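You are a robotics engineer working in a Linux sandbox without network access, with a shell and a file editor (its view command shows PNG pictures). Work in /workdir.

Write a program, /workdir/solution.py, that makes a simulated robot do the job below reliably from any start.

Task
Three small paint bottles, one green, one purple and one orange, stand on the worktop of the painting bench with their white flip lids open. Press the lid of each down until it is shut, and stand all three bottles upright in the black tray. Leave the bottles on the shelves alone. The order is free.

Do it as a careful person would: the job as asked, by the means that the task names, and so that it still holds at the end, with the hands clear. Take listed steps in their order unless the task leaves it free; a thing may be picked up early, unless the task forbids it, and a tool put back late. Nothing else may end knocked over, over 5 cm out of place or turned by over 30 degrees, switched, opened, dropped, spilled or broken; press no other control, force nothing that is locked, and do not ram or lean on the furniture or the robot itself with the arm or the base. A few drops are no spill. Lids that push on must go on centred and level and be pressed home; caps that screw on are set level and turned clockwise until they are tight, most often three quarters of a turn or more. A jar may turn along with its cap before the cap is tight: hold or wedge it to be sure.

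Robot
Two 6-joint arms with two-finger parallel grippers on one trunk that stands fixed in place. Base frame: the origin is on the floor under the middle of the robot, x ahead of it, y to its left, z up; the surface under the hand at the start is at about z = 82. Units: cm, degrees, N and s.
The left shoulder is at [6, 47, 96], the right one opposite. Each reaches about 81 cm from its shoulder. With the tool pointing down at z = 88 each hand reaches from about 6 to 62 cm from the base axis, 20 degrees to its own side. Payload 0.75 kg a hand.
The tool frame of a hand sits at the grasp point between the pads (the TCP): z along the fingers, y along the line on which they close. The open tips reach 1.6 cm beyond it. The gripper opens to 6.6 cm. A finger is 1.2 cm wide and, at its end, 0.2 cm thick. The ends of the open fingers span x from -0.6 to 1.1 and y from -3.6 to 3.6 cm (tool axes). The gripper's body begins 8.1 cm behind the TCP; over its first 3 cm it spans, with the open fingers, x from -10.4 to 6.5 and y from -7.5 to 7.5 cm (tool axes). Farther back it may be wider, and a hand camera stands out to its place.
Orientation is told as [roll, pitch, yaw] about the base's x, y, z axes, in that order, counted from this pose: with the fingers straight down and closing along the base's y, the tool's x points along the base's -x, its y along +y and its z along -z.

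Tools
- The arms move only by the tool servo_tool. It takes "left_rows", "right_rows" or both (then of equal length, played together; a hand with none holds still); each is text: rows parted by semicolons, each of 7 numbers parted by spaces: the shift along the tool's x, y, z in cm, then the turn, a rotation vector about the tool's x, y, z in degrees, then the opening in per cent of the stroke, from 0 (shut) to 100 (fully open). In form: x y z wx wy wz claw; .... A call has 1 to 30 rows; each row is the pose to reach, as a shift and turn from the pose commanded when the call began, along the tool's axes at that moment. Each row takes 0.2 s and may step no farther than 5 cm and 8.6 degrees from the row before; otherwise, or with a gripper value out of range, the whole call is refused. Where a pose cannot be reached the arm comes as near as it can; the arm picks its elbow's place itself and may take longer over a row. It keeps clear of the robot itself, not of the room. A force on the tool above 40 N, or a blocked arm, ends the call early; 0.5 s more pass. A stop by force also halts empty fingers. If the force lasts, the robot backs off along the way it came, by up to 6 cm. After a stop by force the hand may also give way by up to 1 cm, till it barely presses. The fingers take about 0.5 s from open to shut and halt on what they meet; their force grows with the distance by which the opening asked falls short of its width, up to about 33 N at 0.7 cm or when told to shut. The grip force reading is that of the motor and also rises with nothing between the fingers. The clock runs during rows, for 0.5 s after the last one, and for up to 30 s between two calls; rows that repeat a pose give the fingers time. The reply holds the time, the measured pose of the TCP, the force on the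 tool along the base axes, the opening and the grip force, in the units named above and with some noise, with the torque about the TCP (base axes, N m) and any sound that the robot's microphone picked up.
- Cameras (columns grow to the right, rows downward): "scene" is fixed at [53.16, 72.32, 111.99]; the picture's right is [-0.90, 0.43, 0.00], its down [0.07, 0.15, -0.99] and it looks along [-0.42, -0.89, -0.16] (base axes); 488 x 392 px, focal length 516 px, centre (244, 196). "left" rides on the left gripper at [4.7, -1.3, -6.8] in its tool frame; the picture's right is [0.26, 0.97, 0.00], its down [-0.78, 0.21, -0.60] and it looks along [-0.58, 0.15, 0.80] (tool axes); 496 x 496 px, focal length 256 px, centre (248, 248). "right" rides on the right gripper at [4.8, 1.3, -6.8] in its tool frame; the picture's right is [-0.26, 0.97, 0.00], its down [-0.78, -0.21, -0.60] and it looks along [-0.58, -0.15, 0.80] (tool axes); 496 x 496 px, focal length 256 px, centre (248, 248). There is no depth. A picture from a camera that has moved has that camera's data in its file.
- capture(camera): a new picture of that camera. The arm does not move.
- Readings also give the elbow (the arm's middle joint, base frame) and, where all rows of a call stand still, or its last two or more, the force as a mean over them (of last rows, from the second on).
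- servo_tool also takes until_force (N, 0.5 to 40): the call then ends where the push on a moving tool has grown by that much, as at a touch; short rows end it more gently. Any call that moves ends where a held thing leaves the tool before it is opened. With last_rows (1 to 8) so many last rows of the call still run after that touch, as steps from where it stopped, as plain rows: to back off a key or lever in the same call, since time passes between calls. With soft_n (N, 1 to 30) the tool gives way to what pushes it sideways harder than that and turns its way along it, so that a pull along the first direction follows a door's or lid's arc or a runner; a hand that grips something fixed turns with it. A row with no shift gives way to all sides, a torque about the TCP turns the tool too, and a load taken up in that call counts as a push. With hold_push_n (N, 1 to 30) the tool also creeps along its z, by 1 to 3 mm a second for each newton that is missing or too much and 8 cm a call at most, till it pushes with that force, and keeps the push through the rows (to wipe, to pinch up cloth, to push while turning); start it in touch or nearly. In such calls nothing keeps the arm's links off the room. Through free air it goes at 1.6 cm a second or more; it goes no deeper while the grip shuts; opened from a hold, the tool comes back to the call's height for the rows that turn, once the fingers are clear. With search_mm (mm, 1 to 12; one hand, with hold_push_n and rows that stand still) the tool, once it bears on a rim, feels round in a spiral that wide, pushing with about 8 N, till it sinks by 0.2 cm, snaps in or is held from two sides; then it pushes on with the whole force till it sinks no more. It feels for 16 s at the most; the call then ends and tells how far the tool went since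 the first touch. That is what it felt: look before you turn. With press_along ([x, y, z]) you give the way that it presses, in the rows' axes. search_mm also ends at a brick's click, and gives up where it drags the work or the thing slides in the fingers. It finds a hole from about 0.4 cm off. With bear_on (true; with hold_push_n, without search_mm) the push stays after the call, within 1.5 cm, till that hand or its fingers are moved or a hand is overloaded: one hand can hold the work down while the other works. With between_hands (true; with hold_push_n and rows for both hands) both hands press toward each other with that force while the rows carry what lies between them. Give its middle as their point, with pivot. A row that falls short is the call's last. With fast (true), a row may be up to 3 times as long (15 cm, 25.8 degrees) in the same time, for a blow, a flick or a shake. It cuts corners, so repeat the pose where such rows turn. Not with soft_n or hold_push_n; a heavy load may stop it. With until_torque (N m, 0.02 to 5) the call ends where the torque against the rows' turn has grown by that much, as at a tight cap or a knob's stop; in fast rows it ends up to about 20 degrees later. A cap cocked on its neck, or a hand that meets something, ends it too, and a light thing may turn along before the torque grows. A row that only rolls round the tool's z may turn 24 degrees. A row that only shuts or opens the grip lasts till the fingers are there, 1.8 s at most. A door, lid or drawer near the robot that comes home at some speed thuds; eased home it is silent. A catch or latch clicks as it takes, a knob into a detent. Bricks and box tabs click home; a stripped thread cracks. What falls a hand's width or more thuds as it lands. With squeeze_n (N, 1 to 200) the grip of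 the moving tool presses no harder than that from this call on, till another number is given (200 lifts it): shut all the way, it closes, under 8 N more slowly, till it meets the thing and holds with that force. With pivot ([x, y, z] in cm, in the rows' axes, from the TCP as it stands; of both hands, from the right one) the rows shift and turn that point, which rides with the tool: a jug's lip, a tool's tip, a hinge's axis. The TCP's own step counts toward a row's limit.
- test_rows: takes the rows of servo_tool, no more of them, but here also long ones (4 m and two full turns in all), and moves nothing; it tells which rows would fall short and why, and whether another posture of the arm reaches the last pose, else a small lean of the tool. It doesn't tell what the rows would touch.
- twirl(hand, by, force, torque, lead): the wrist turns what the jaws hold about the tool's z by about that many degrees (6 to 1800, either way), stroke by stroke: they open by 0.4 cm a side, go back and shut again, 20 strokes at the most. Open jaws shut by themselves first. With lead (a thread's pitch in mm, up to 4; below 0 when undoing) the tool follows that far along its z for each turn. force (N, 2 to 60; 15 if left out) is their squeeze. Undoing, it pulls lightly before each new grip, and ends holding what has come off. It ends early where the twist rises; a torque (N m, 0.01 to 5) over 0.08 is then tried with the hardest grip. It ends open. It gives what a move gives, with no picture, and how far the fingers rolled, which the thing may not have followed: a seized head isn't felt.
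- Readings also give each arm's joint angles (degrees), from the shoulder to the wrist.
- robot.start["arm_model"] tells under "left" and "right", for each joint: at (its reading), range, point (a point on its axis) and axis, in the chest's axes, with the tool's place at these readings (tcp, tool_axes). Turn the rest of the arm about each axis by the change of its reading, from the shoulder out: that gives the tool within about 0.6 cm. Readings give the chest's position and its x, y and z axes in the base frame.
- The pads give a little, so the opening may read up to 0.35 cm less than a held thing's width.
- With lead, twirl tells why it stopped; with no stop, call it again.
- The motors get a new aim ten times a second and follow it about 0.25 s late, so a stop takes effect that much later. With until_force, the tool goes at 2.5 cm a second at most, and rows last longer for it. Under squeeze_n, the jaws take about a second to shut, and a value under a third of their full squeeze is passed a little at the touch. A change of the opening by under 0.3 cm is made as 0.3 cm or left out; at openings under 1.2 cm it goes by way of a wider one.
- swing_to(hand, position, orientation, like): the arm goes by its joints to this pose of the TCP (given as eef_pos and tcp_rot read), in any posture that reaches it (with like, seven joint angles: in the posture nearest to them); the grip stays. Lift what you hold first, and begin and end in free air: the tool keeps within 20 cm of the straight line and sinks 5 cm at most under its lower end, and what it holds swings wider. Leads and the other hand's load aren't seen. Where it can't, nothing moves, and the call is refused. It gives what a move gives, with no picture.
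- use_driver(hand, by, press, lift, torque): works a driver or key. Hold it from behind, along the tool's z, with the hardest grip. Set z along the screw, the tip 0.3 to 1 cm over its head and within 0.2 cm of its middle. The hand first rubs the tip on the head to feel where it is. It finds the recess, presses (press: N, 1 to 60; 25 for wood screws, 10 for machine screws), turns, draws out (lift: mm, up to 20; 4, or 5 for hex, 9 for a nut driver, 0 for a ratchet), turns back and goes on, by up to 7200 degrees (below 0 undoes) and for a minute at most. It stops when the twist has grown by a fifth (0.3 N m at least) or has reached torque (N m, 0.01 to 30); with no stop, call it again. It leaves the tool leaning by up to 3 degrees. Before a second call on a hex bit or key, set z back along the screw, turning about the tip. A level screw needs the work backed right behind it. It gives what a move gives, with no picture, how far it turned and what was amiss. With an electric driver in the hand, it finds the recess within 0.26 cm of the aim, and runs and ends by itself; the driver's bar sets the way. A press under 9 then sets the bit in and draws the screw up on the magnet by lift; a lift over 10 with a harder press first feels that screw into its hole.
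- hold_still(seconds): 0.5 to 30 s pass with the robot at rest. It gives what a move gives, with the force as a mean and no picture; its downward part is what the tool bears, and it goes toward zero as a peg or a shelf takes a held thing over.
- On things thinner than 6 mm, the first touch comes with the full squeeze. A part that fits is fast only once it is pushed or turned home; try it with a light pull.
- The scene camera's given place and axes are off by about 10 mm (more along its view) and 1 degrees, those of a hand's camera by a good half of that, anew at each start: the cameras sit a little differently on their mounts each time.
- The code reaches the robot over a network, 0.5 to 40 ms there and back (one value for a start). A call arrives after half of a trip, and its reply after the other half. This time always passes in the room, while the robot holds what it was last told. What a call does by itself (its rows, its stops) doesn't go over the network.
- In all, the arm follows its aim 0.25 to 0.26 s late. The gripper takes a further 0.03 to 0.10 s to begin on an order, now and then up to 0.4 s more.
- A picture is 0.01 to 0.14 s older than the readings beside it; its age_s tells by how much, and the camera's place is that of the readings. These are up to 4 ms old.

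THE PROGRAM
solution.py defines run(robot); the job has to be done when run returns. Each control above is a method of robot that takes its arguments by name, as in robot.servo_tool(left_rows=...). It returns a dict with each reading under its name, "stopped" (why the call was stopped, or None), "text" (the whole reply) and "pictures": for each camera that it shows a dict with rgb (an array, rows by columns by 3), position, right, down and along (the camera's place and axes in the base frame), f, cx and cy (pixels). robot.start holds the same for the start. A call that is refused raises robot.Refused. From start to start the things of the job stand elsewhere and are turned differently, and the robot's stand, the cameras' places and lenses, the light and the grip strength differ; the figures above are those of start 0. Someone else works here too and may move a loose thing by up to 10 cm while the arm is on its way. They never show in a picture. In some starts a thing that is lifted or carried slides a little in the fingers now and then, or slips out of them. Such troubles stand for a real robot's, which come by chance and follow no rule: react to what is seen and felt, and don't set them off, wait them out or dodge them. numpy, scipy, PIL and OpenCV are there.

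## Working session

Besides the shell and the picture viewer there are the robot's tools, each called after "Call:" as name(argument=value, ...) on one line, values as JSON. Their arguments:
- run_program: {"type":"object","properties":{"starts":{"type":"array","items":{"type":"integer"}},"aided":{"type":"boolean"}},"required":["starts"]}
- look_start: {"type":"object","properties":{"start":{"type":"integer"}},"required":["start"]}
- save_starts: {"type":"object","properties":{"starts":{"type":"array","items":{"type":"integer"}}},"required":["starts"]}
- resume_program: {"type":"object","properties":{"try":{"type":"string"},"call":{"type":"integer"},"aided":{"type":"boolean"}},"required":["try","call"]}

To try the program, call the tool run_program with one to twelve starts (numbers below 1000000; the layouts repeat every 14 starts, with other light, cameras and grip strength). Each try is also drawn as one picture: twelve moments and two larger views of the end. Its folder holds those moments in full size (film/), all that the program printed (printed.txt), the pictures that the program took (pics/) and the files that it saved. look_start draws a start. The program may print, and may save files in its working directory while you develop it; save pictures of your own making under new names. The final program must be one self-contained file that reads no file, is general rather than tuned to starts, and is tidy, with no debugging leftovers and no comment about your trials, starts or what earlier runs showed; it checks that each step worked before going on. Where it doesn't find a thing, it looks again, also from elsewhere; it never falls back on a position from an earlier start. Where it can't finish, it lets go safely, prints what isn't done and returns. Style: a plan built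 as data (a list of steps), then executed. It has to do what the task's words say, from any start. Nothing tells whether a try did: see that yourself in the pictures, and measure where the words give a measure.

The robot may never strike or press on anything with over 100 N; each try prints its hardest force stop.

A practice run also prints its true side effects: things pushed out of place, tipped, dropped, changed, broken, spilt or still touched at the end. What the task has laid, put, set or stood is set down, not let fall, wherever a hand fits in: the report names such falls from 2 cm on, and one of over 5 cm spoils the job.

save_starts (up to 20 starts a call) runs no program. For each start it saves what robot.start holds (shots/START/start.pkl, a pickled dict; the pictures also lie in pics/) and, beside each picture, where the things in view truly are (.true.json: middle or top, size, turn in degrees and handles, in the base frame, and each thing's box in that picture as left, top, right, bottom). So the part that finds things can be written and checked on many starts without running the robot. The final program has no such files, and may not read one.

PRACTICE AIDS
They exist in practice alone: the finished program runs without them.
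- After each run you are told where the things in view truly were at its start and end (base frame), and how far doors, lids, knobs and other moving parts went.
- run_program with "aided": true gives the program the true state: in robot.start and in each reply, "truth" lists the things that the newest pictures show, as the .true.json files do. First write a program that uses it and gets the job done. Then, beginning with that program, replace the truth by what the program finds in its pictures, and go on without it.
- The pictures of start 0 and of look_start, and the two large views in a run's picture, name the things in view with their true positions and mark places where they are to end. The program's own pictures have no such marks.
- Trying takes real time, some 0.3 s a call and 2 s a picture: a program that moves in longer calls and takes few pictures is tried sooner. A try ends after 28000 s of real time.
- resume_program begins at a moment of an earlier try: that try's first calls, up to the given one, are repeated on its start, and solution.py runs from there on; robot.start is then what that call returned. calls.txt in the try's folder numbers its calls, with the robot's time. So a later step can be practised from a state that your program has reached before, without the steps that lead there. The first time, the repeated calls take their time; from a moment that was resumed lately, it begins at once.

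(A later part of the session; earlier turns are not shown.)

Call:
run_program(starts=[134,127,129,135,136], aided=true)

```text
start 134: the program ran to its end; ended at 469 s after 266 calls; force stops 0; side effects: none; picture: runs/017_start134/film.png
truly, at the start (base frame, cm): flip lid middle [41.4, 17.3, 92.4], turned to 100.0 degrees (shut 0.0, open 150.0); settled paint bottle middle [40.8, 15.5, 86.5], turned -18.0 degrees; block tray top [35.4, -3.0, 82.4], turned 137.0 degrees; flip lid middle [43.0, -23.1, 92.4], turned to 100.0 degrees (shut 0.0, open 150.0); settled paint bottle middle [44.3, -24.5, 86.5], turned 43.0 degrees; flip lid middle [34.7, 29.6, 92.4], turned to 100.0 degrees (shut 0.0, open 150.0); settled paint bottle middle [36.2, 28.4, 86.5], turned 50.0 degrees; yellow paint jar middle [57.0, 27.5, 84.6], turned -90.0 degrees; blue paint jar middle [57.0, 20.0, 84.6], turned -90.0 degrees; red paint jar middle [57.0, 35.0, 84.6], turned -90.0 degrees; soil block tray middle [35.4, -3.0, 83.2], turned 137.0 degrees; wide paint brush middle [53.8, 3.7, 83.1], turned 0.0 degrees; wide paint brush middle [56.5, 3.5, 83.1], turned 0.0 degrees; ceramic brush rest middle [58.0, 4.5, 82.3], turned -90.0 degrees; banding wheel speed dial middle [68.5, 11.5, 86.3], turned to 0.0 degrees (shut 0.0, open 140.0); wide paint brush middle [59.2, 3.3, 83.1], turned 0.0 degrees
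truly, at the end (base frame, cm): flip lid middle [28.4, -1.0, 92.0], turned to -0.0 degrees (shut 0.0, open 150.0); settled paint bottle middle [28.5, -1.0, 86.9], turned -40.0 degrees; flip lid middle [39.6, -7.5, 92.0], turned to -0.0 degrees (shut 0.0, open 150.0); settled paint bottle middle [39.6, -7.5, 86.9], turned 55.0 degrees; settled paint bottle middle [35.7, -0.2, 86.9], turned 66.0 degrees; river pebble middle [57.0, -41.9, 83.1], turned 104.0 degrees; copper plant tag middle [55.5, -52.0, 82.1], turned -84.0 degrees; red paint jar middle [57.0, 35.0, 84.6], turned -90.0 degrees; copper plant tag middle [55.5, -61.0, 82.1], turned -88.0 degrees; banded clay pot middle [61.0, -30.0, 87.3], turned -91.0 degrees; yellow paint jar middle [57.0, 27.5, 84.6], turned -90.0 degrees; tags and pebbles drawer middle [43.4, -45.3, 69.7], slid to 0.0 (shut 0.0, open 33.0)
truly, parts that move: flip lid turns from 0 (shut) to 150 (open) degrees: 100 at the start, -0 to 100 on the way, -0 at the end; flip lid turns from 0 (shut) to 150 (open) degrees: 100 at the start, 100 to 100 on the way, 100 at the end; flip lid turns from 0 (shut) to 150 (open) degrees: 100 at the start, -0 to 100 on the way, -0 at the end; banding wheel speed dial turns from 0 (shut) to 140 (open) degrees: 0 at the start, 0 to 0 on the way, 0 at the end; tags and pebbles drawer slides from 0 (shut) to 330 (open) mm: 0 at the start, 0 to 0 on the way, 0 at the end; markers drawer slides from 0 (shut) to 330 (open) mm: 0 at the start, 0 to 0 on the way, 0 at the end; flip lid turns from 0 (shut) to 150 (open) degrees: 99.9 at the start, 99.9 to 99.9 on the way, 99.9 at the end; flip lid turns from 0 (shut) to 150 (open) degrees: 71 at the start, 71 to 71.1 on the way, 71.1 at the end
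put_in_tray: the green bottle has slid down to its cap
put_in_tray: the left arm was stopped in row 5 (left hand): the held thing left the tool; the commanded pose is now the measured one
put_in_tray: the left arm was stopped in row 6 (left hand): the held thing left the tool; the commanded pose is now the measured one

start 127: the program ran to its end; ended at 647 s after 377 calls; force stops 1, the hardest at 40 N; side effects: none; picture: runs/017_start127/film.png
truly, at the start (base frame, cm): flip lid middle [50.7, 32.6, 92.4], turned to 100.0 degrees (shut 0.0, open 150.0); settled paint bottle middle [49.9, 34.4, 86.5], turned -156.0 degrees; block tray top [35.3, 0.4, 82.4], turned 93.0 degrees; flip lid middle [36.1, -13.9, 92.4], turned to 100.0 degrees (shut 0.0, open 150.0); settled paint bottle middle [34.6, -15.1, 86.5], turned -51.0 degrees; flip lid middle [36.8, 32.9, 92.4], turned to 100.0 degrees (shut 0.0, open 150.0); settled paint bottle middle [37.9, 34.5, 86.5], turned 144.0 degrees; copper plant tag middle [55.5, -47.0, 82.1], turned -84.0 degrees; copper plant tag middle [55.5, -56.0, 82.1], turned -88.0 degrees; river pebble middle [57.0, -36.9, 83.1], turned 104.0 degrees; red paint jar middle [57.0, 40.0, 84.6], turned -90.0 degrees; yellow paint jar middle [57.0, 32.5, 84.6], turned -90.0 degrees; blue paint jar middle [57.0, 25.0, 84.6], turned -90.0 degrees; painted pebble middle [57.1, -68.1, 83.1], turned 131.0 degrees; banded clay pot middle [61.0, -25.0, 87.3], turned -91.0 degrees; embosser word dial middle [69.8, -61.8, 85.5], turned to 0.0 degrees (shut 0.0, open 180.0)
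truly, at the end (base frame, cm): flip lid middle [37.9, 6.9, 92.0], turned to -0.0 degrees (shut 0.0, open 150.0); settled paint bottle middle [37.9, 6.8, 86.9], turned 168.0 degrees; flip lid middle [38.2, -5.9, 92.0], turned to -0.0 degrees (shut 0.0, open 150.0); settled paint bottle middle [38.2, -5.8, 86.9], turned 34.0 degrees; flip lid middle [32.5, -0.4, 92.0], turned to -0.0 degrees (shut 0.0, open 150.0); settled paint bottle middle [32.5, -0.4, 86.9], turned 105.0 degrees; copper plant tag middle [55.5, -47.0, 82.1], turned -84.0 degrees; river pebble middle [57.0, -36.9, 83.1], turned 104.0 degrees; copper plant tag middle [55.5, -56.0, 82.1], turned -88.0 degrees; yellow paint jar middle [57.0, 32.5, 84.6], turned -90.0 degrees; blue paint jar middle [57.0, 25.0, 84.6], turned -90.0 degrees; tags and pebbles drawer middle [43.4, -40.3, 69.7], slid to 0.0 (shut 0.0, open 33.0); banded clay pot middle [61.0, -25.1, 87.3], turned -94.0 degrees; painted pebble middle [57.1, -68.1, 83.1], turned 131.0 degrees
truly, parts that move: flip lid turns from 0 (shut) to 150 (open) degrees: 100 at the start, 100 to 100 on the way, 100 at the end; flip lid turns from 0 (shut) to 150 (open) degrees: 100 at the start, 100 to 100 on the way, 100 at the end; flip lid turns from 0 (shut) to 150 (open) degrees: 100 at the start, -0 to 100 on the way, -0 at the end; embosser word dial turns from 0 (shut) to 180 (open) degrees: 0 at the start, 0 to 0 on the way, 0 at the end; embosser lever turns from 0 (shut) to 55 (open) degrees: -0 at the start, -0 to -0 on the way, -0 at the end; tags and pebbles drawer slides from 0 (shut) to 330 (open) mm: 0 at the start, 0 to 0 on the way, 0 at the end; dryer switch turns from 0 (shut) to 44 (open) degrees: -0 at the start, -0 to -0 on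 the way, -0 at the end; flip lid turns from 0 (shut) to 150 (open) degrees: 100.5 at the start, 100.5 to 100.5 on the way, 100.5 at the end
put_in_tray: the purple bottle has slipped
make_ready: the right arm was stopped in row 7 (right hand): the held thing left the tool; the commanded pose is now the measured one
make_ready: the purple bottle does not stand
make_ready: the purple bottle does not stand
make_ready: the right arm was stopped in row 2 (right hand): the force on the tool passed its limit at 40 N (the readings are from after the stop); the commanded pose is now the measured one

start 129: the program ran to its end; ended at 556 s after 325 calls; force stops 0; side effects: none; picture: runs/017_start129/film.png
truly, at the start (base frame, cm): flip lid middle [43.1, 7.0, 92.4], turned to 100.0 degrees (shut 0.0, open 150.0); settled paint bottle middle [44.2, 8.6, 86.5], turned 145.0 degrees; block tray top [37.7, -12.5, 82.4], turned 67.0 degrees; flip lid middle [50.9, -33.1, 92.4], turned to 100.0 degrees (shut 0.0, open 150.0); settled paint bottle middle [49.2, -34.0, 86.5], turned -61.0 degrees; flip lid middle [36.0, 26.1, 92.4], turned to 100.0 degrees (shut 0.0, open 150.0); settled paint bottle middle [35.0, 27.7, 86.5], turned -148.0 degrees; soil block tray middle [37.7, -12.5, 83.2], turned 67.0 degrees; medium clay pot middle [59.5, -16.0, 87.3], turned 147.0 degrees; wide paint brush middle [53.8, 3.7, 83.1], turned 0.0 degrees; blue paint jar middle [57.0, 20.0, 84.6], turned -90.0 degrees; wide paint brush middle [56.5, 3.5, 83.1], turned 0.0 degrees; yellow paint jar middle [57.0, 27.5, 84.6], turned -90.0 degrees; ceramic brush rest middle [58.0, 4.5, 82.3], turned -90.0 degrees; wide paint brush middle [59.2, 3.3, 83.1], turned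 0.0 degrees; markers drawer middle [43.4, 10.0, 69.7], slid to 0.0 (shut 0.0, open 33.0)
truly, at the end (base frame, cm): flip lid middle [38.4, -15.8, 92.0], turned to -0.0 degrees (shut 0.0, open 150.0); settled paint bottle middle [38.3, -15.8, 86.9], turned 120.0 degrees; block tray top [37.7, -12.5, 82.4], turned 67.0 degrees; flip lid middle [32.3, -17.3, 92.0], turned to -0.0 degrees (shut 0.0, open 150.0); settled paint bottle middle [32.3, -17.3, 86.9], turned -63.0 degrees; flip lid middle [38.0, -5.2, 92.0], turned to -0.0 degrees (shut 0.0, open 150.0); settled paint bottle middle [38.0, -5.3, 86.9], turned -140.0 degrees; copper plant tag middle [55.5, -52.0, 82.1], turned -84.0 degrees; river pebble middle [57.0, -41.9, 83.1], turned 104.0 degrees; red paint jar middle [57.0, 35.0, 84.6], turned -90.0 degrees; copper plant tag middle [55.5, -61.0, 82.1], turned -88.0 degrees; yellow paint jar middle [57.0, 27.5, 84.6], turned -90.0 degrees; banded clay pot middle [61.0, -30.0, 87.3], turned -91.0 degrees; tags and pebbles drawer middle [43.4, -45.3, 69.7], slid to 0.0 (shut 0.0, open 33.0); soil block tray middle [37.7, -12.5, 83.2], turned 67.0 degrees; blue paint jar middle [57.0, 20.0, 84.6], turned -90.0 degrees
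truly, parts that move: flip lid turns from 0 (shut) to 150 (open) degrees: 100 at the start, 100 to 100 on the way, 100 at the end; flip lid turns from 0 (shut) to 150 (open) degrees: 100 at the start, 100 to 100 on the way, 100 at the end; flip lid turns from 0 (shut) to 150 (open) degrees: 100 at the start, 100 to 100 on the way, 100 at the end; markers drawer slides from 0 (shut) to 330 (open) mm: 0 at the start, 0 to 0 on the way, 0 at the end; tags and pebbles drawer slides from 0 (shut) to 330 (open) mm: 0 at the start, 0 to 0 on the way, 0 at the end; banding wheel speed dial turns from 0 (shut) to 140 (open) degrees: 0 at the start, 0 to 0 on the way, 0 at the end; flip lid turns from 0 (shut) to 150 (open) degrees: 100 at the start, 100 to 100 on the way, 100 at the end; flip lid turns from 0 (shut) to 150 (open) degrees: 80.1 at the start, 80.1 to 80.1 on the way, 80.1 at the end
put_in_tray: the purple bottle has slipped

start 135: the program ran to its end; ended at 586 s after 326 calls; force stops 0; side effects: settled paint tipped; settled paint was dropped, not set down; settled paint bottle was let fall 79 cm into its place; picture: runs/017_start135/film.png
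truly, at the start (base frame, cm): flip lid middle [35.6, 24.2, 92.4], turned to 100.0 degrees (shut 0.0, open 150.0); settled paint bottle middle [33.7, 23.9, 86.5], turned -82.0 degrees; block tray top [35.9, -6.1, 82.4], turned -118.0 degrees; flip lid middle [32.7, -35.2, 92.4], turned to 100.0 degrees (shut 0.0, open 150.0); settled paint bottle middle [34.5, -36.0, 86.5], turned 66.0 degrees; flip lid middle [41.6, 21.0, 92.4], turned to 100.0 degrees (shut 0.0, open 150.0); settled paint bottle middle [43.2, 22.1, 86.5], turned 125.0 degrees; soil block tray middle [35.9, -6.1, 83.2], turned -118.0 degrees; blue paint jar middle [57.0, 20.0, 84.6], turned -90.0 degrees; wide paint brush middle [53.8, 3.7, 83.1], turned 0.0 degrees; yellow paint jar middle [57.0, 27.5, 84.6], turned -90.0 degrees; wide paint brush middle [56.5, 3.5, 83.1], turned 0.0 degrees; ceramic brush rest middle [58.0, 4.5, 82.3], turned -90.0 degrees; markers drawer middle [43.4, 10.0, 69.7], slid to 0.0 (shut 0.0, open 33.0); wide paint brush middle [59.2, 3.3, 83.1], turned 0.0 degrees; red paint jar middle [57.0, 35.0, 84.6], turned -90.0 degrees
truly, at the end (base frame, cm): settled paint bottle middle [22.5, 2.0, 6.1], turned 131.0 degrees; block tray top [35.9, -6.1, 82.4], turned -118.0 degrees; flip lid middle [35.1, -13.2, 92.0], turned to -0.0 degrees (shut 0.0, open 150.0); settled paint bottle middle [35.1, -13.2, 86.9], turned 157.0 degrees; flip lid middle [37.2, 0.2, 92.0], turned to -0.0 degrees (shut 0.0, open 150.0); settled paint bottle middle [37.2, 0.2, 86.9], turned -149.0 degrees; river pebble middle [57.0, -41.9, 83.1], turned 104.0 degrees; copper plant tag middle [55.5, -52.0, 82.1], turned -84.0 degrees; red paint jar middle [57.0, 35.0, 84.6], turned -90.0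 degrees; copper plant tag middle [55.5, -61.0, 82.1], turned -88.0 degrees; banded clay pot middle [61.0, -30.0, 87.3], turned -91.0 degrees; yellow paint jar middle [57.0, 27.5, 84.6], turned -90.0 degrees; tags and pebbles drawer middle [43.4, -45.3, 69.7], slid to 0.0 (shut 0.0, open 33.0)
truly, parts that move: flip lid turns from 0 (shut) to 150 (open) degrees: 100 at the start, 41.4 to 100 on the way, 41.4 at the end; flip lid turns from 0 (shut) to 150 (open) degrees: 100 at the start, 100 to 100 on the way, 100 at the end; flip lid turns from 0 (shut) to 150 (open) degrees: 100 at the start, 100 to 100 on the way, 100 at the end; markers drawer slides from 0 (shut) to 330 (open) mm: 0 at the start, 0 to 0 on the way, 0 at the end; tags and pebbles drawer slides from 0 (shut) to 330 (open) mm: 0 at the start, 0 to 0 on the way, 0 at the end; banding wheel speed dial turns from 0 (shut) to 140 (open) degrees: 0 at the start, 0 to 0 on the way, 0 at the end; flip lid turns from 0 (shut) to 150 (open) degrees: 99.8 at the start, 70.2 to 99.8 on the way, 70.2 at the end; flip lid turns from 0 (shut) to 150 (open) degrees: 70.1 at the start, 70.1 to 70.1 on the way, 70.1 at the end
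put_in_tray: the green bottle has slipped
make_ready: the green bottle could not be made out
Not done: the green bottle does not stand in the tray.

start 136: the program ran to its end; ended at 389 s after 212 calls; force stops 0; side effects: settled paint bottle was let fall 4 cm into its place; picture: runs/017_start136/film.png
truly, at the start (base frame, cm): flip lid middle [38.3, 34.4, 92.4], turned to 100.0 degrees (shut 0.0, open 150.0); settled paint bottle middle [36.7, 33.3, 86.5], turned -56.0 degrees; block tray top [38.2, 1.1, 82.4], turned 76.0 degrees; flip lid middle [32.1, -32.1, 92.4], turned to 100.0 degrees (shut 0.0, open 150.0); settled paint bottle middle [33.0, -30.4, 86.5], turned 152.0 degrees; flip lid middle [32.6, 25.1, 92.4], turned to 100.0 degrees (shut 0.0, open 150.0); settled paint bottle middle [30.8, 25.8, 86.5], turned -110.0 degrees; soil block tray middle [38.2, 1.1, 83.2], turned 76.0 degrees; wide paint brush middle [53.8, 8.7, 83.1], turned 0.0 degrees; wide paint brush middle [56.5, 8.5, 83.1], turned 0.0 degrees; yellow paint jar middle [57.0, 32.5, 84.6], turned -90.0 degrees; medium clay pot middle [59.5, -11.0, 87.3], turned 147.0 degrees; blue paint jar middle [57.0, 25.0, 84.6], turned -90.0 degrees; red paint jar middle [57.0, 40.0, 84.6], turned -90.0 degrees; ceramic brush rest middle [58.0, 9.5, 82.3], turned -90.0 degrees; wide paint brush middle [59.2, 8.3, 83.1], turned 0.0 degrees
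truly, at the end (base frame, cm): flip lid middle [42.3, 6.6, 92.0], turned to -0.0 degrees (shut 0.0, open 150.0); settled paint bottle middle [42.3, 6.6, 86.9], turned -70.0 degrees; block tray top [38.2, 1.1, 82.4], turned 76.0 degrees; flip lid middle [36.6, -4.1, 92.0], turned to -0.0 degrees (shut 0.0, open 150.0); settled paint bottle middle [36.6, -4.2, 86.9], turned -164.0 degrees; flip lid middle [35.4, 1.4, 92.0], turned to -0.0 degrees (shut 0.0, open 150.0); settled paint bottle middle [35.4, 1.3, 86.9], turned -130.0 degrees; copper plant tag middle [55.5, -47.0, 82.1], turned -84.0 degrees; red paint jar middle [57.0, 40.0, 84.6], turned -90.0 degrees; river pebble middle [57.0, -36.9, 83.1], turned 104.0 degrees; copper plant tag middle [55.5, -56.0, 82.1], turned -88.0 degrees; yellow paint jar middle [57.0, 32.5, 84.6], turned -90.0 degrees; blue paint jar middle [57.0, 25.0, 84.6], turned -90.0 degrees; tags and pebbles drawer middle [43.4, -40.3, 69.7], slid to 0.0 (shut 0.0, open 33.0); banded clay pot middle [61.0, -25.0, 87.3], turned -91.0 degrees; painted pebble middle [57.0, -68.1, 83.1], turned 131.0 degrees
truly, parts that move: flip lid turns from 0 (shut) to 150 (open) degrees: 100 at the start, -0 to 100 on the way, -0 at the end; flip lid turns from 0 (shut) to 150 (open) degrees: 100 at the start, 100 to 100 on the way, 100 at the end; flip lid turns from 0 (shut) to 150 (open) degrees: 100 at the start, -0 to 100 on the way, -0 at the end; tags and pebbles drawer slides from 0 (shut) to 330 (open) mm: 0 at the start, 0 to 0 on the way, 0 at the end; markers drawer slides from 0 (shut) to 330 (open) mm: 0 at the start, 0 to 0 on the way, 0 at the end; flip lid turns from 0 (shut) to 150 (open) degrees: 100 at the start, -0 to 100 on the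 way, -0 at the end; flip lid turns from 0 (shut) to 150 (open) degrees: 71.1 at the start, 40.1 to 71.1 on the way, 40.1 at the end; flip lid turns from 0 (shut) to 150 (open) degrees: -0 at the start, -0 to -0 on the way, -0 at the end
put_in_tray: the tray is not where it was
```

```bash
cd /workdir/runs; for r in 134 135 136 129; do echo == $r; grep -v find_ 017_start$r/log.txt | grep -B5 -A9 'INJECT drop\|!! carry the left arm' | cut -c1-175 | grep -v '!! put_in\|>> recover'; done | head -120
```

```text
== 134
 190.1    track  pic32 purple 1.5 -> <purple [ 45.3 -24.8  91.1] h115 lid-0 tilt0> 0.0s
 192.0       . r [ 45.15 -24.69  87.91] [0.4, -10.0, 30.1] w 5.1 f [1.1, 2.0, 5.9]  lid -0.0 btl [45.1, -24.6, 86.5] tilt 0 h 131.0 
 194.1       . r [ 45.19 -24.79  87.83] [0.2, -10.0, 30.0] w 3.13 f [-9.4, -4.9, 3.0]  lid -0.0 btl [45.1, -24.6, 86.5] tilt 0 h 130.0 
 196.0       . r [ 45.28 -24.83  92.27] [0.1, -10.1, 29.4] w 3.13 f [1.5, 0.1, -10.1]  lid -0.0 btl [45.2, -24.7, 91.0] tilt 0 h 130.0 
 196.0    load pic34 slip [-0.02  0.01  0.64] match 0.98 <purple [ 45.4 -24.8  95.5] h115 lid-0 tilt1>
 196.0 !! INJECT drop 9
 200.3       . r [ 42.79 -18.44  92.04] [0.1, -10.1, 36.7] w 3.13 f [-9.4, -8.9, -1.0]  lid -0.0 btl [42.8, -18.2, 90.7] tilt 0 h 137.0 
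 201.4       . r [ 42.18 -16.42  92.23] [-0.1, -10.4, 39.3] w 4.63 f [-11.3, -11.1, -2.0]  lid -0.0 btl [42.5, -17.8, 86.7] tilt 6 h 137.0 
 202.6       . r [ 41.96 -15.88  92.2 ] [-0.4, -10.4, 40.4] w 2.43 f [-11.9, -9.7, -0.5]  lid 0.1 btl [42.0, -17.2, 86.8] tilt 14 h 135.0 
 202.6    load pic35 slip [-4.38  0.88  2.14] match 0.76 <purple [ 41.4 -16.5  91.1] h129 lid-0 tilt10>
 207.8       . r [38.86 -6.11 96.63] [-0.6, -10.5, 50.8] w 2.42 f [-11.9, -15.5, -3.7]  lid 0.1 btl [39.1, -7.3, 91.2] tilt 15 h 145.0 
 207.8    load pic36 slip [-4.73  0.74  2.95] match 0.77 <purple [38.5 -6.8 95.2] h139 lid-0 tilt10>
 207.8    record_tray  pic36 <tray [34.8 -2.1 82.6] 131 s0.00> -> None 0.0s
 207.8    sight_spot  pic36 [38.6 -7.2 82.4] -> [39.1 -7.2 82.4] 0.1s
 207.8 >> set_down  [39.1 -7.2 82.4]
--
 241.7       . l [40.95 15.27 88.23] [0.2, -10.0, -87.5] w 5.08 f [2.5, -1.2, 6.9]  lid 0.0 btl [41.0, 15.8, 86.5] tilt 0 h 76.0 
 243.9       . l [40.85 15.23 88.06] [0.2, -10.0, -87.4] w 3.04 f [1.0, 0.3, 7.9]  lid -0.0 btl [40.9, 15.8, 86.5] tilt 0 h 76.0 
 245.7       . l [40.86 15.27 92.34] [0.2, -9.9, -87.3] w 3.03 f [0.2, -0.3, -10.4]  lid -0.0 btl [41.0, 16.0, 88.7] tilt 1 h 74.0 
 245.7    load pic43 slip [-2.05  0.01 -0.02] match 0.97 <green [40.8 15.3 93.6] h78 lid-0 tilt1>
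 249.6       . l [40.43 13.57 94.23] [0.3, -9.9, -84.5] w 0.03 f [3.5, -2.8, 2.1]  lid -0.0 btl [41.0, 15.9, 86.5] tilt 0 h 73.0 stopped in row 5 (left hand): the held thing l
 249.6 !! carry the left arm was stopped in row 5 (left hand): the held thing left the tool; the commanded pose is now the measured one
 249.6 >> put_back 
 250.5       . l [40.42 13.57 94.22] [0.3, -9.9, -84.5] w 0.03 f [3.4, -2.0, 2.6]  lid -0.0 btl [41.0, 15.9, 86.5] tilt 0 h 73.0 
 252.3       . l [40.43 13.57 94.23] [0.3, -9.9, -84.5] w 5.21 f [-0.8, 0.3, 0.1]  lid -0.0 btl [41.0, 15.9, 86.5] tilt 0 h 73.0 
 257.0 >> make_ready  orange
 257.0 >> inspect  orange
 260.6    track  pic45 orange 3.0 -> <orange [36.2 27.5 91.3] h143 lid100 tilt0> 1.5s
 260.6 >> shut_lid  orange
--
 329.3    track  pic55 orange 1.5 -> <orange [36.3 28.1 91.2] h146 lid0 tilt0> 0.0s
 331.2       . l [36.36 28.2  88.03] [0.1, -10.3, -32.1] w 5.1 f [0.0, -2.7, 6.6]  lid -0.0 btl [36.2, 28.5, 86.5] tilt 0 h 143.0 
 333.2       . l [36.34 28.22 87.91] [0.1, -10.2, -32.1] w 3.13 f [-5.8, 2.8, 3.1]  lid -0.0 btl [36.2, 28.5, 86.5] tilt 0 h 143.0 
 335.8       . l [36.36 28.21 92.16] [-0.2, -10.2, -32.1] w 2.48 f [3.0, -1.7, 0.3]  lid 0.0 btl [36.5, 28.8, 86.7] tilt 4 h 137.0 stopped in row 6 (left hand): the held thing
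 335.8 !! pick the left arm was stopped in row 6 (left hand): the held thing left the tool; the commanded pose is now the measured one
 335.8 !! carry the left arm was stopped in row 6 (left hand): the held thing left the tool; the commanded pose is now the measured one
 335.8 >> put_back 
 335.8    load pic57 slip [-4.01  0.08 -0.48] match 0.93 <orange [36.4 28.2 91.4] h140 lid0 tilt2>
 335.8 >> set_down  [36.3 28.1 82. ]
 338.2       . l [36.17 28.21 92.59] [-1.8, -9.0, -32.0] w 2.48 f [0.5, -0.9, -10.9]  lid -0.0 btl [36.1, 28.8, 87.1] tilt 3 h 137.0 
 340.0       . l [36.65 28.08 92.13] [-2.0, -10.8, -31.6] w 2.46 f [4.4, -0.6, 19.8]  lid -0.0 btl [36.5, 28.6, 86.6] tilt 4 h 136.0 
 340.9       . l [36.68 28.06 92.16] [-1.9, -11.0, -31.5] w 2.44 f [-1.5, 1.8, -3.8]  lid -0.0 btl [36.5, 28.6, 86.7] tilt 5 h 136.0 
 342.5       . l [36.67 28.02 92.17] [-2.2, -11.0, -31.5] w 5.14 f [0.9, -1.5, -1.7]  lid -0.0 btl [36.3, 29.0, 86.5] tilt 0 h 136.0 
== 135
 240.6    load pic40 slip [-0.04  0.01  0.92] match 0.94 <green [33.9 23.7 95.6] h8 lid0 tilt1>
 245.8       . l [30.82 13.19 92.11] [-0.5, -25.0, -38.9] w 3.04 f [-6.9, 12.1, -2.3]  lid -0.0 btl [30.6, 13.5, 90.5] tilt 0 h 9.0 
 245.8    load pic41 slip [-0.02  0.01  0.57] match 0.95 <green [30.8 13.2 95.2] h9 lid0 tilt1>
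 251.0       . l [28.56  2.67 92.27] [-0.8, -25.8, -36.4] w 3.04 f [-5.3, 15.8, -2.4]  lid -0.0 btl [28.3, 2.8, 90.7] tilt 2 h 11.0 
 251.0    load pic42 slip [-0.02  0.01  0.41] match 0.95 <green [28.5  2.8 95.4] h12 lid0 tilt1>
 251.0 !! INJECT drop 6
 254.2       . l [29.79 -1.44 92.38] [-0.3, -25.6, -36.2] w 3.04 f [-6.3, 17.7, -2.2]  lid -0.0 btl [29.6, -1.2, 90.8] tilt 2 h 12.0 
 255.4       . l [30.89 -4.82 92.41] [-0.6, -26.4, -35.4] w 4.56 f [-6.7, 20.2, -3.1]  heard: thud 
 257.3       . l [31.89 -8.13 92.55] [-0.5, -26.3, -34.6] w 0.0 f [-2.9, 6.9, 1.4]  
 257.3 !! carry the green bottle has slipped
 257.3 >> put_back 
 258.3       . l [31.93 -8.13 92.59] [-0.4, -26.3, -34.6] w 0.0 f [-2.0, 6.4, -5.5]  
 260.0       . l [31.9  -8.18 92.68] [-0.6, -26.4, -34.5] w 5.23 f [-2.7, 7.8, -4.8]  
== 136
 223.3 !! sight_spot the tray is not where it was
 223.3 !! carry the tray is not where it was
 223.3 >> put_back 
 223.3 !! INJECT drop 4
 226.5       . r [36.24 -4.23 92.59] [-1.1, -10.3, 69.7] w 3.1 f [13.8, 19.0, -0.8]  lid -0.0 btl [36.1, -4.1, 91.4] tilt 1 h -73.0 lid -0.0 btl [35.4, 1.3, 86.9] tilt 0 h -40
 227.7       . r [35.85 -7.22 92.4 ] [-0.8, -10.0, 67.2] w 4.61 f [12.8, 16.1, 1.0]  lid -0.0 btl [36.6, -4.1, 86.9] tilt 0 h -74.0 
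 229.8       . r [ 35.36 -11.86  92.23] [-0.8, -10.1, 62.4] w 0.0 f [11.8, 13.6, 0.0]  
 233.3       . r [ 34.26 -21.11  92.15] [-0.5, -9.4, 54.8] w 0.0 f [11.7, 10.1, 0.6]  
 236.9       . r [ 33.55 -30.48  92.11] [-0.6, -9.9, 46.1] w 0.0 f [10.5, 7.7, -0.2]  
 237.8       . r [ 33.54 -30.49  92.11] [-0.6, -9.9, 46.1] w 0.0 f [3.0, 2.2, 2.5]  
 239.8       . r [ 33.53 -30.5   92.1 ] [-0.7, -9.9, 46.1] w 5.15 f [4.4, 1.5, 1.5]  
 250.9 >> make_ready  purple
 250.9 >> inspect  purple
== 129
 262.6       . r [ 49.09 -33.71  88.04] [0.0, -10.2, 17.3] w 5.12 f [2.0, 0.6, 6.3]  lid -0.0 btl [49.0, -33.7, 86.5] tilt 0 h 34.0 
 263.6       . r [ 49.13 -33.82  87.94] [0.1, -9.8, 17.4] w 5.12 f [-14.3, -3.7, 0.2]  lid -0.0 btl [49.0, -33.7, 86.5] tilt 0 h 34.0 
 265.7       . r [ 49.19 -33.79  87.92] [0.4, -9.8, 17.3] w 3.04 f [-14.4, -3.3, -0.1]  lid -0.0 btl [49.0, -33.6, 86.6] tilt 0 h 33.0 
 267.6       . r [ 49.31 -33.77  92.2 ] [0.4, -9.6, 17.3] w 3.04 f [1.4, 1.5, -9.6]  lid -0.0 btl [49.1, -33.7, 90.8] tilt 0 h 33.0 
 267.6    load pic42 slip [-0.1   0.03  1.09] match 0.98 <purple [ 49.4 -33.8  95.4] h19 lid0 tilt1>
 267.6 !! INJECT drop 4
 270.4       . r [ 47.39 -32.21  92.26] [0.4, -10.0, 17.7] w 3.04 f [17.0, 6.6, -1.7]  lid -0.0 btl [47.2, -32.1, 90.9] tilt 0 h 33.0 
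 271.6       . r [ 44.27 -29.63  92.24] [0.3, -9.9, 18.1] w 4.56 f [15.0, 6.9, -0.9]  lid -0.0 btl [45.8, -30.7, 86.7] tilt 9 h 33.0 
 273.7       . r [ 39.03 -25.41  92.28] [0.3, -10.2, 18.8] w 0.0 f [13.4, 8.1, 0.3]  lid 0.0 
 273.7 !! carry the purple bottle has slipped
 273.7 >> put_back 
 274.8       . r [ 39.01 -25.39  92.29] [0.3, -10.2, 18.8] w 0.0 f [-0.8, -1.9, -2.0]  lid 0.0 
 276.3       . r [ 39.01 -25.38  92.3 ] [0.3, -10.2, 18.8] w 5.2 f [1.8, 0.8, 0.4]  lid 0.0 
```

```bash
cd /workdir/runs; grep -v find_ 017_start127/log.txt | awk '$1>105 && $1<400' | grep -v '>> recover\|!! make_r\|>> inspect\|!! put_in\|record_tray' | cut -c1-165 | sed 's/ f \[[^]]*\]//' | awk '{ if ($2==".") { n++; if (n%2==0 && $0 !~ /stopped|heard/) next } print }' | head -130
```

```text
 107.3       . r [29.84 -5.24 92.14] [-0.2, -10.9, 35.7] w 3.05  lid -0.0 btl [29.7, -5.1, 90.8] tilt 2 h 27.0 
 110.3       . r [33.25 -0.59 92.46] [-0.4, -10.9, 29.7] w 0.0  btl [36.1, -4.3, 84.0] tilt 90 h 8.0 
 110.3 !! carry the purple bottle has slipped
 110.3 >> put_back 
 113.1       . r [33.28 -0.56 92.69] [-0.4, -10.9, 29.7] w 5.18  btl [36.1, -4.3, 84.0] tilt 90 h 8.0 
 117.5 >> make_ready  purple
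 121.7    track  pic22 purple 3.0 -> <purple [40.  -2.8 84.9] h100 lid0 tilt90> 0.0s
 121.7 >> stand_up  <purple [40.  -2.8 84.9] h100 lid0 tilt90>
 121.7 !! stand_up no hand can get at the purple bottle
 121.7 !! stand_up no hand can get at the purple bottle
 121.7 >> carry  <purple [40.  -2.8 84.9] h100 lid0 tilt90> 
 121.7    carry  <purple [40.  -2.8 84.9] h100 lid0 tilt90>  -> (right R(yaw-170 lean0)) 2.6s
 121.7 >> pick  right <purple [40.  -2.8 84.9] h100 lid0 tilt90> R(yaw-170 lean0)
 130.0    track  pic23 purple 3.0 -> <purple [39.7 -3.8 84.5] h97 lid0 tilt90> 0.0s
 131.1       . r [36.64 -4.23 93.6 ] [0.0, 0.1, -172.5] w 5.18  lid 0.1 btl [36.1, -4.3, 84.0] tilt 90 h 8.0 
 131.1    track  pic24 purple 1.5 -> <purple [39.8 -3.8 84.4] h97 lid0 tilt90> 0.0s
 134.0       . r [36.49 -4.2  88.97] [0.1, -0.2, -173.1] w 5.18  lid 0.1 btl [36.1, -4.3, 84.0] tilt 90 h 8.0 
 135.9       . r [36.55 -4.07 89.08] [0.0, 0.3, -172.6] w 5.18  lid 0.1 btl [36.1, -4.3, 84.0] tilt 90 h 8.0 
 135.9    track  pic25 purple 1.5 -> <purple [39.9 -3.7 84.2] h97 lid0 tilt90> 0.1s
 138.8       . r [36.71 -4.25 84.84] [0.3, 0.0, -173.0] w 5.18  lid 0.1 btl [36.1, -4.3, 84.0] tilt 90 h 8.0 
 141.4       . r [36.82 -4.1  85.19] [0.1, 0.1, -173.1] w 3.05  lid 0.0 btl [36.1, -4.1, 84.0] tilt 90 h 8.0 
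 143.3    load pic27 slip [0.03 0.03 0.02] match 1.0 <purple [40.  -3.8 88.6] h97 lid0 tilt90>
 148.9       . r [ 40.47 -12.09  88.95] [-0.2, 0.2, 153.8] w 3.05  lid 0.0 btl [39.9, -11.6, 87.8] tilt 89 h -25.0 
 148.9    load pic28 slip [ 0.01  0.02 -0.15] match 0.96 <purple [ 43.2 -13.5  88. ] h63 lid0 tilt90>
 152.6       . r [ 42.23 -15.94  89.  ] [-0.3, 0.0, 137.7] w 0.0  heard: thud stopped in row 7 (right hand): the held thing left the tool; the comm
 152.6 !! carry the right arm was stopped in row 7 (right hand): the held thing left the tool; the commanded pose is now the measured one
 152.6 >> put_back 
 153.6       . r [ 42.22 -15.94  88.98] [-0.3, 0.0, 137.7] w 0.0  
 157.9       . r [ 42.25 -15.95  96.85] [0.0, -0.1, 137.7] w 5.16  
 161.8 >> make_ready  orange
 168.0    track  pic30 orange 3.0 -> <orange [38.3 34.3 91.2] h-126 lid100 tilt0> 1.4s
 168.0 >> shut_lid  orange
 168.0 >> fold  <orange [38.3 34.3 91.2] h-126 lid100 tilt0>
 168.0    fold  <orange [38.3 34.3 91.2] h-126 lid100 tilt0> -> (left ([ 0 15  0] 28.8)) 0.0s
 175.4    track  pic31 orange 3.0 -> <orange [37.7 34.1 91.1] h-127 lid95 tilt0> 1.4s
 179.1       . l [35.6  31.27 98.81] [0.4, 15.1, -127.0] w 4.81  lid 100.0 btl [37.9, 34.5, 86.5] tilt 0 h -126.0 
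 179.1    track  pic32 orange 3.0 -> <orange [37.7 34.1 90.9] h-126 lid99 tilt0> 1.3s
 183.1       . l [36.07 31.96 95.09] [-0.1, 15.2, -126.2] w 4.81  lid 100.0 btl [37.9, 34.5, 86.5] tilt 0 h -126.0 
 183.1    track  pic33 orange 1.5 -> <orange [37.7 34.2 90.9] h-127 lid100 tilt0> 0.0s
 186.1       . l [36.4  32.54 92.89] [-0.4, 15.0, -127.2] w 2.43  lid 100.0 btl [37.9, 34.5, 86.6] tilt 0 h -126.0 
 189.6       . l [37.11 33.24 93.26] [0.7, -13.4, -127.4] w 2.43  lid 72.3 btl [38.0, 34.4, 86.6] tilt 0 h -126.0 
 192.9       . l [37.71 34.29 98.21] [0.7, -13.0, -127.2] w 4.83  lid 72.4 btl [38.0, 34.5, 86.5] tilt 0 h -126.0 
 192.9 >> fold  <orange [37.7 34.2 90.9] h-127 lid71 tilt0>
 192.9    fold  <orange [37.7 34.2 90.9] h-127 lid71 tilt0> -> (left ([ 0 15  0] 28.8)) 0.0s
 194.3    track  pic34 orange 3.0 -> <orange [37.8 34.1 91.1] h-127 lid74 tilt0> 1.3s
 197.9       . l [36.03 31.5  98.92] [0.4, 14.9, -126.8] w 4.83  lid 72.4 btl [38.0, 34.5, 86.5] tilt 0 h -126.0 
 197.9    track  pic35 orange 3.0 -> <orange [37.7 34.1 90.9] h-127 lid73 tilt0> 1.3s
 201.8       . l [36.58 32.44 95.2 ] [0.1, 14.9, -127.1] w 4.83  lid 72.4 btl [38.0, 34.5, 86.5] tilt 0 h -126.0 
 201.8    track  pic36 orange 1.5 -> <orange [37.8 34.1 90.9] h-127 lid72 tilt0> 0.0s
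 204.8       . l [36.87 33.04 93.1 ] [0.2, 15.1, -126.8] w 2.43  lid 72.4 btl [38.0, 34.5, 86.6] tilt 0 h -126.0 
 208.3       . l [37.6  33.86 93.14] [0.3, -13.6, -126.8] w 2.43  lid 43.4 btl [38.0, 34.5, 86.6] tilt 1 h -126.0 
 212.0       . l [38.29 34.84 98.13] [0.2, -13.5, -126.6] w 4.83  lid 43.6 btl [38.0, 34.5, 86.5] tilt 0 h -126.0 
 212.0 >> press  <orange [37.8 34.1 90.9] h-127 lid44 tilt0>
 212.0    press  <orange [37.8 34.1 90.9] h-127 lid44 tilt0> -> (left R(yaw-37 lean0)) 0.1s
 216.2    track  pic37 orange 3.0 -> <orange [38.4 34.2 90.9] h-125 lid44 tilt0> 1.3s
 219.6       . l [37.99 33.6  97.2 ] [0.0, 0.2, -37.0] w 0.0  lid 43.6 btl [38.0, 34.5, 86.5] tilt 0 h -126.0 
 223.9       . l [38.85 34.49 93.53] [0.2, -0.6, -37.0] w 0.0  lid -0.0 btl [38.0, 34.5, 86.6] tilt 1 h -126.0 heard: click 
 225.5 >> put_in_tray  orange
 228.6 >> carry  <orange [38.4 34.2 90.9] h-125 lid0 tilt0> 
 228.6    carry  <orange [38.4 34.2 90.9] h-125 lid0 tilt0>  -> (left R(yaw-22 lean10)) 0.2s
 228.6 >> pick  left <orange [38.4 34.2 90.9] h-125 lid0 tilt0> R(yaw-22 lean10)
 233.3       . l [37.02 34.51 95.68] [0.0, -9.8, -21.4] w 5.21  lid -0.0 btl [38.0, 34.5, 86.5] tilt 0 h -126.0 
 233.3    track  pic39 orange 3.0 -> <orange [38.2 34.3 91.1] h-125 lid-0 tilt0> 0.0s
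 236.0       . l [37.49 34.59 91.7 ] [0.0, -9.8, -21.8] w 5.21  lid -0.0 btl [38.0, 34.5, 86.5] tilt 0 h -126.0 
 236.9    track  pic40 orange 1.5 -> <orange [38.3 34.4 91.1] h-125 lid0 tilt0> 0.0s
 238.6       . l [38.31 34.54 87.81] [0.1, -10.2, -21.6] w 5.21  lid -0.0 btl [38.0, 34.5, 86.5] tilt 0 h -126.0 
 241.1       . l [38.28 34.27 87.84] [-0.1, -9.6, -21.4] w 3.02  lid -0.0 btl [38.0, 34.4, 86.6] tilt 0 h -126.0 
 243.0    load pic42 slip [-0.07  0.04  0.92] match 0.97 <orange [38.3 34.3 95.4] h-126 lid0 tilt1>
 248.3       . l [36.48 22.85 92.07] [0.3, -9.9, -34.5] w 3.02  lid -0.0 btl [36.2, 23.0, 90.8] tilt 0 h -139.0 
 248.3    load pic43 slip [-0.14  0.06  1.13] match 0.97 <orange [36.5 22.8 95.2] h-138 lid0 tilt1>
 253.4    load pic44 slip [0.02 0.02 0.41] match 0.97 <orange [34.5 11.2 95.6] h-151 lid0 tilt1>
 258.5       . l [32.73 -0.63 92.15] [1.0, -10.8, -60.9] w 3.02  lid -0.0 btl [32.5, -0.3, 90.8] tilt 1 h -165.0 
 258.5    load pic45 slip [ 0.03  0.04 -0.09] match 0.97 <orange [32.6 -0.5 95.4] h-164 lid0 tilt2>
 258.5    sight_spot  pic45 [32.7 -0.5 82.4] -> [32.7 -0.5 82.4] 0.1s
 258.5 >> set_down  [32.7 -0.5 82.4]
 263.6       . l [32.71 -0.69 88.24] [-0.1, -9.9, -60.8] w 3.02  lid -0.0 btl [32.5, -0.4, 86.9] tilt 0 h -165.0 
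 266.1       . l [32.72 -0.7  88.29] [-0.2, -9.9, -60.8] w 5.21  lid -0.0 btl [32.5, -0.4, 86.9] tilt 0 h -165.0 
 268.2 >> confirm  orange
 277.0    track  pic46 orange 3.0 -> <orange [32.1 -0.  92.1] h33 lid0 tilt0> 0.0s
 277.0 >> make_ready  green
 285.6    track  pic47 green 3.0 -> <green [50.3 34.3 91.3] h-66 lid98 tilt0> 1.1s
 285.6 >> shut_lid  green
 285.6 >> fold  <green [50.3 34.3 91.3] h-66 lid98 tilt0>
 285.6    fold  <green [50.3 34.3 91.3] h-66 lid98 tilt0> -> (left ([0 5 0] 28.1)) 0.0s
 291.2       . l [49.7  35.45 98.72] [0.3, -23.4, -65.6] w 4.81  lid 100.0 btl [49.9, 34.4, 86.5] tilt 0 h -66.0 
 291.2    track  pic48 green 3.0 -> <green [50.2 34.1 91.3] h-67 lid100 tilt0> 1.3s
 294.5    track  pic49 green 3.0 -> <green [50.1 34.  91. ] h-68 lid101 tilt0> 1.3s
 297.5       . l [51.   31.88 95.26] [0.4, 4.9, -67.5] w 4.81  lid 100.0 btl [49.9, 34.4, 86.5] tilt 0 h -66.0 
 297.5    track  pic50 green 1.5 -> <green [50.1 34.1 91. ] h-67 lid99 tilt0> 0.0s
 299.9       . l [50.83 32.18 93.15] [-0.1, 5.2, -67.4] w 4.81  lid 100.0 btl [49.9, 34.4, 86.5] tilt 0 h -66.0 
 304.1       . l [50.51 33.5  93.54] [0.4, -23.0, -67.2] w 2.43  lid 73.5 btl [50.0, 34.5, 86.6] tilt 2 h -66.0 
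 307.4       . l [50.5  33.55 93.53] [0.5, -22.8, -67.3] w 4.83  lid 73.5 btl [50.1, 34.5, 86.5] tilt 0 h -66.0 
 309.1 >> fold  <green [50.1 34.1 91. ] h-67 lid71 tilt0>
 309.1    fold  <green [50.1 34.1 91. ] h-67 lid71 tilt0> -> (left ([ 0 10  0] 28.8)) 0.0s
 310.5       . l [49.49 35.41 97.97] [-0.4, -18.6, -67.2] w 4.83  lid 73.5 btl [50.1, 34.5, 86.5] tilt 0 h -66.0 
 310.5    track  pic51 green 3.0 -> <green [50.3 34.1 91.2] h-67 lid75 tilt0> 1.5s
 314.2    track  pic52 green 3.0 -> <green [50.3 34.  91.1] h-67 lid74 tilt0> 1.1s
 317.0       . l [51.08 32.3  95.48] [0.1, 9.9, -67.1] w 4.83  lid 73.5 btl [50.1, 34.5, 86.5] tilt 0 h -66.0 
 317.0    track  pic53 green 1.5 -> <green [50.3 34.1 91. ] h-67 lid73 tilt0> 0.0s
 319.4       . l [50.79 32.73 93.3 ] [-0.3, 10.2, -67.1] w 4.83  lid 73.5 btl [50.1, 34.5, 86.5] tilt 0 h -66.0 
 323.5       . l [50.52 33.82 93.36] [0.1, -19.2, -67.4] w 2.43  lid 44.1 btl [50.2, 34.4, 86.6] tilt 0 h -66.0 
 326.8       . l [50.44 33.89 93.37] [0.0, -19.0, -67.5] w 4.83  lid 44.4 btl [50.1, 34.4, 86.5] tilt 0 h -66.0 
 328.6 >> press  <green [50.3 34.1 91. ] h-67 lid44 tilt0>
 328.6    press  <green [50.3 34.1 91. ] h-67 lid44 tilt0> -> (left R(yaw14 lean0)) 0.0s
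 332.6       . l [50.6  33.46 98.75] [0.2, 0.5, 13.4] w 6.59  lid 44.4 btl [50.1, 34.4, 86.5] tilt 0 h -66.0 
 332.6    track  pic54 green 3.0 -> <green [50.6 34.5 90.9] h-65 lid44 tilt0> 1.0s
 337.0       . l [50.81 33.62 94.82] [0.1, 0.1, 13.7] w 0.0  lid 44.4 btl [50.1, 34.4, 86.5] tilt 0 h -66.0 
 338.9       . l [51.   33.83 95.48] [-0.2, -0.4, 13.9] w 0.0  lid 44.4 btl [50.1, 34.4, 86.5] tilt 0 h -66.0 
 342.8       . l [50.59 34.79 93.57] [-0.5, -0.8, 13.8] w 0.0  lid -0.0 btl [50.1, 34.4, 86.6] tilt 0 h -66.0 heard: click 
 344.4 >> put_in_tray  green
 347.9    track  pic55 orange 2.5 -> <orange [32.6 -0.7 92.1] h33 lid0 tilt0> 0.0s
 347.9 >> carry  <green [50.6 34.5 90.9] h-65 lid0 tilt0> 
 347.9    carry  <green [50.6 34.5 90.9] h-65 lid0 tilt0>  -> (left R(yaw-16 lean10)) 0.1s
 347.9 >> pick  left <green [50.6 34.5 90.9] h-65 lid0 tilt0> R(yaw-16 lean10)
 353.1       . l [49.24 34.78 95.28] [0.5, -9.3, -16.3] w 5.21  lid -0.0 btl [50.1, 34.4, 86.5] tilt 0 h -66.0 
 353.1    track  pic56 green 3.0 -> <green [50.4 34.3 91.3] h-65 lid-0 tilt0> 0.0s
 355.7       . l [49.7  34.42 92.16] [0.1, -9.9, -16.1] w 5.21  lid -0.0 btl [50.1, 34.4, 86.5] tilt 0 h -66.0 
 355.7    track  pic57 green 1.5 -> <green [50.4 34.4 91.2] h-65 lid-0 tilt0> 0.0s
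 359.1       . l [50.39 34.38 87.96] [-0.1, -10.0, -15.7] w 3.05  lid -0.0 btl [50.1, 34.4, 86.5] tilt 0 h -66.0 
 361.0    load pic59 slip [-0.01  0.02  0.82] match 0.97 <green [50.4 34.4 95.6] h-66 lid-0 tilt1>
 365.9       . l [46.25 25.07 91.97] [0.1, -9.9, -27.8] w 3.05  lid -0.0 btl [46.0, 25.2, 90.5] tilt 0 h -78.0 
 365.9    load pic60 slip [-0.06  0.01  0.86] match 0.97 <green [46.3 25.  95.1] h-79 lid-0 tilt1>
 370.9    load pic61 slip [0.   0.01 0.52] match 0.96 <green [42.1 15.9 95.1] h-93 lid-0 tilt1>
 375.9       . l [38.15  6.48 92.15] [0.1, -10.9, -51.9] w 3.05  lid -0.0 btl [38.0, 6.7, 90.7] tilt 1 h -102.0 
 375.9    load pic62 slip [ 0.02  0.01 -0.01] match 0.96 <green [38.1  6.5 95.4] h-101 lid-0 tilt1>
 375.9    track  pic62 orange 2.5 -> None 0.0s
 375.9    sight_spot  pic62 [38.1  6.4 82.4] -> [37.9  6.7 82.4] 0.1s
 375.9 >> set_down  [37.9  6.7 82.4]
 380.6       . l [38.06  6.62 88.38] [0.3, -10.7, -51.9] w 3.05  lid -0.0 btl [37.9, 6.8, 86.9] tilt 0 h -102.0 
 383.1       . l [38.07  6.64 88.41] [0.4, -10.8, -51.9] w 5.16  lid -0.0 btl [37.9, 6.8, 86.9] tilt 0 h -102.0 
```

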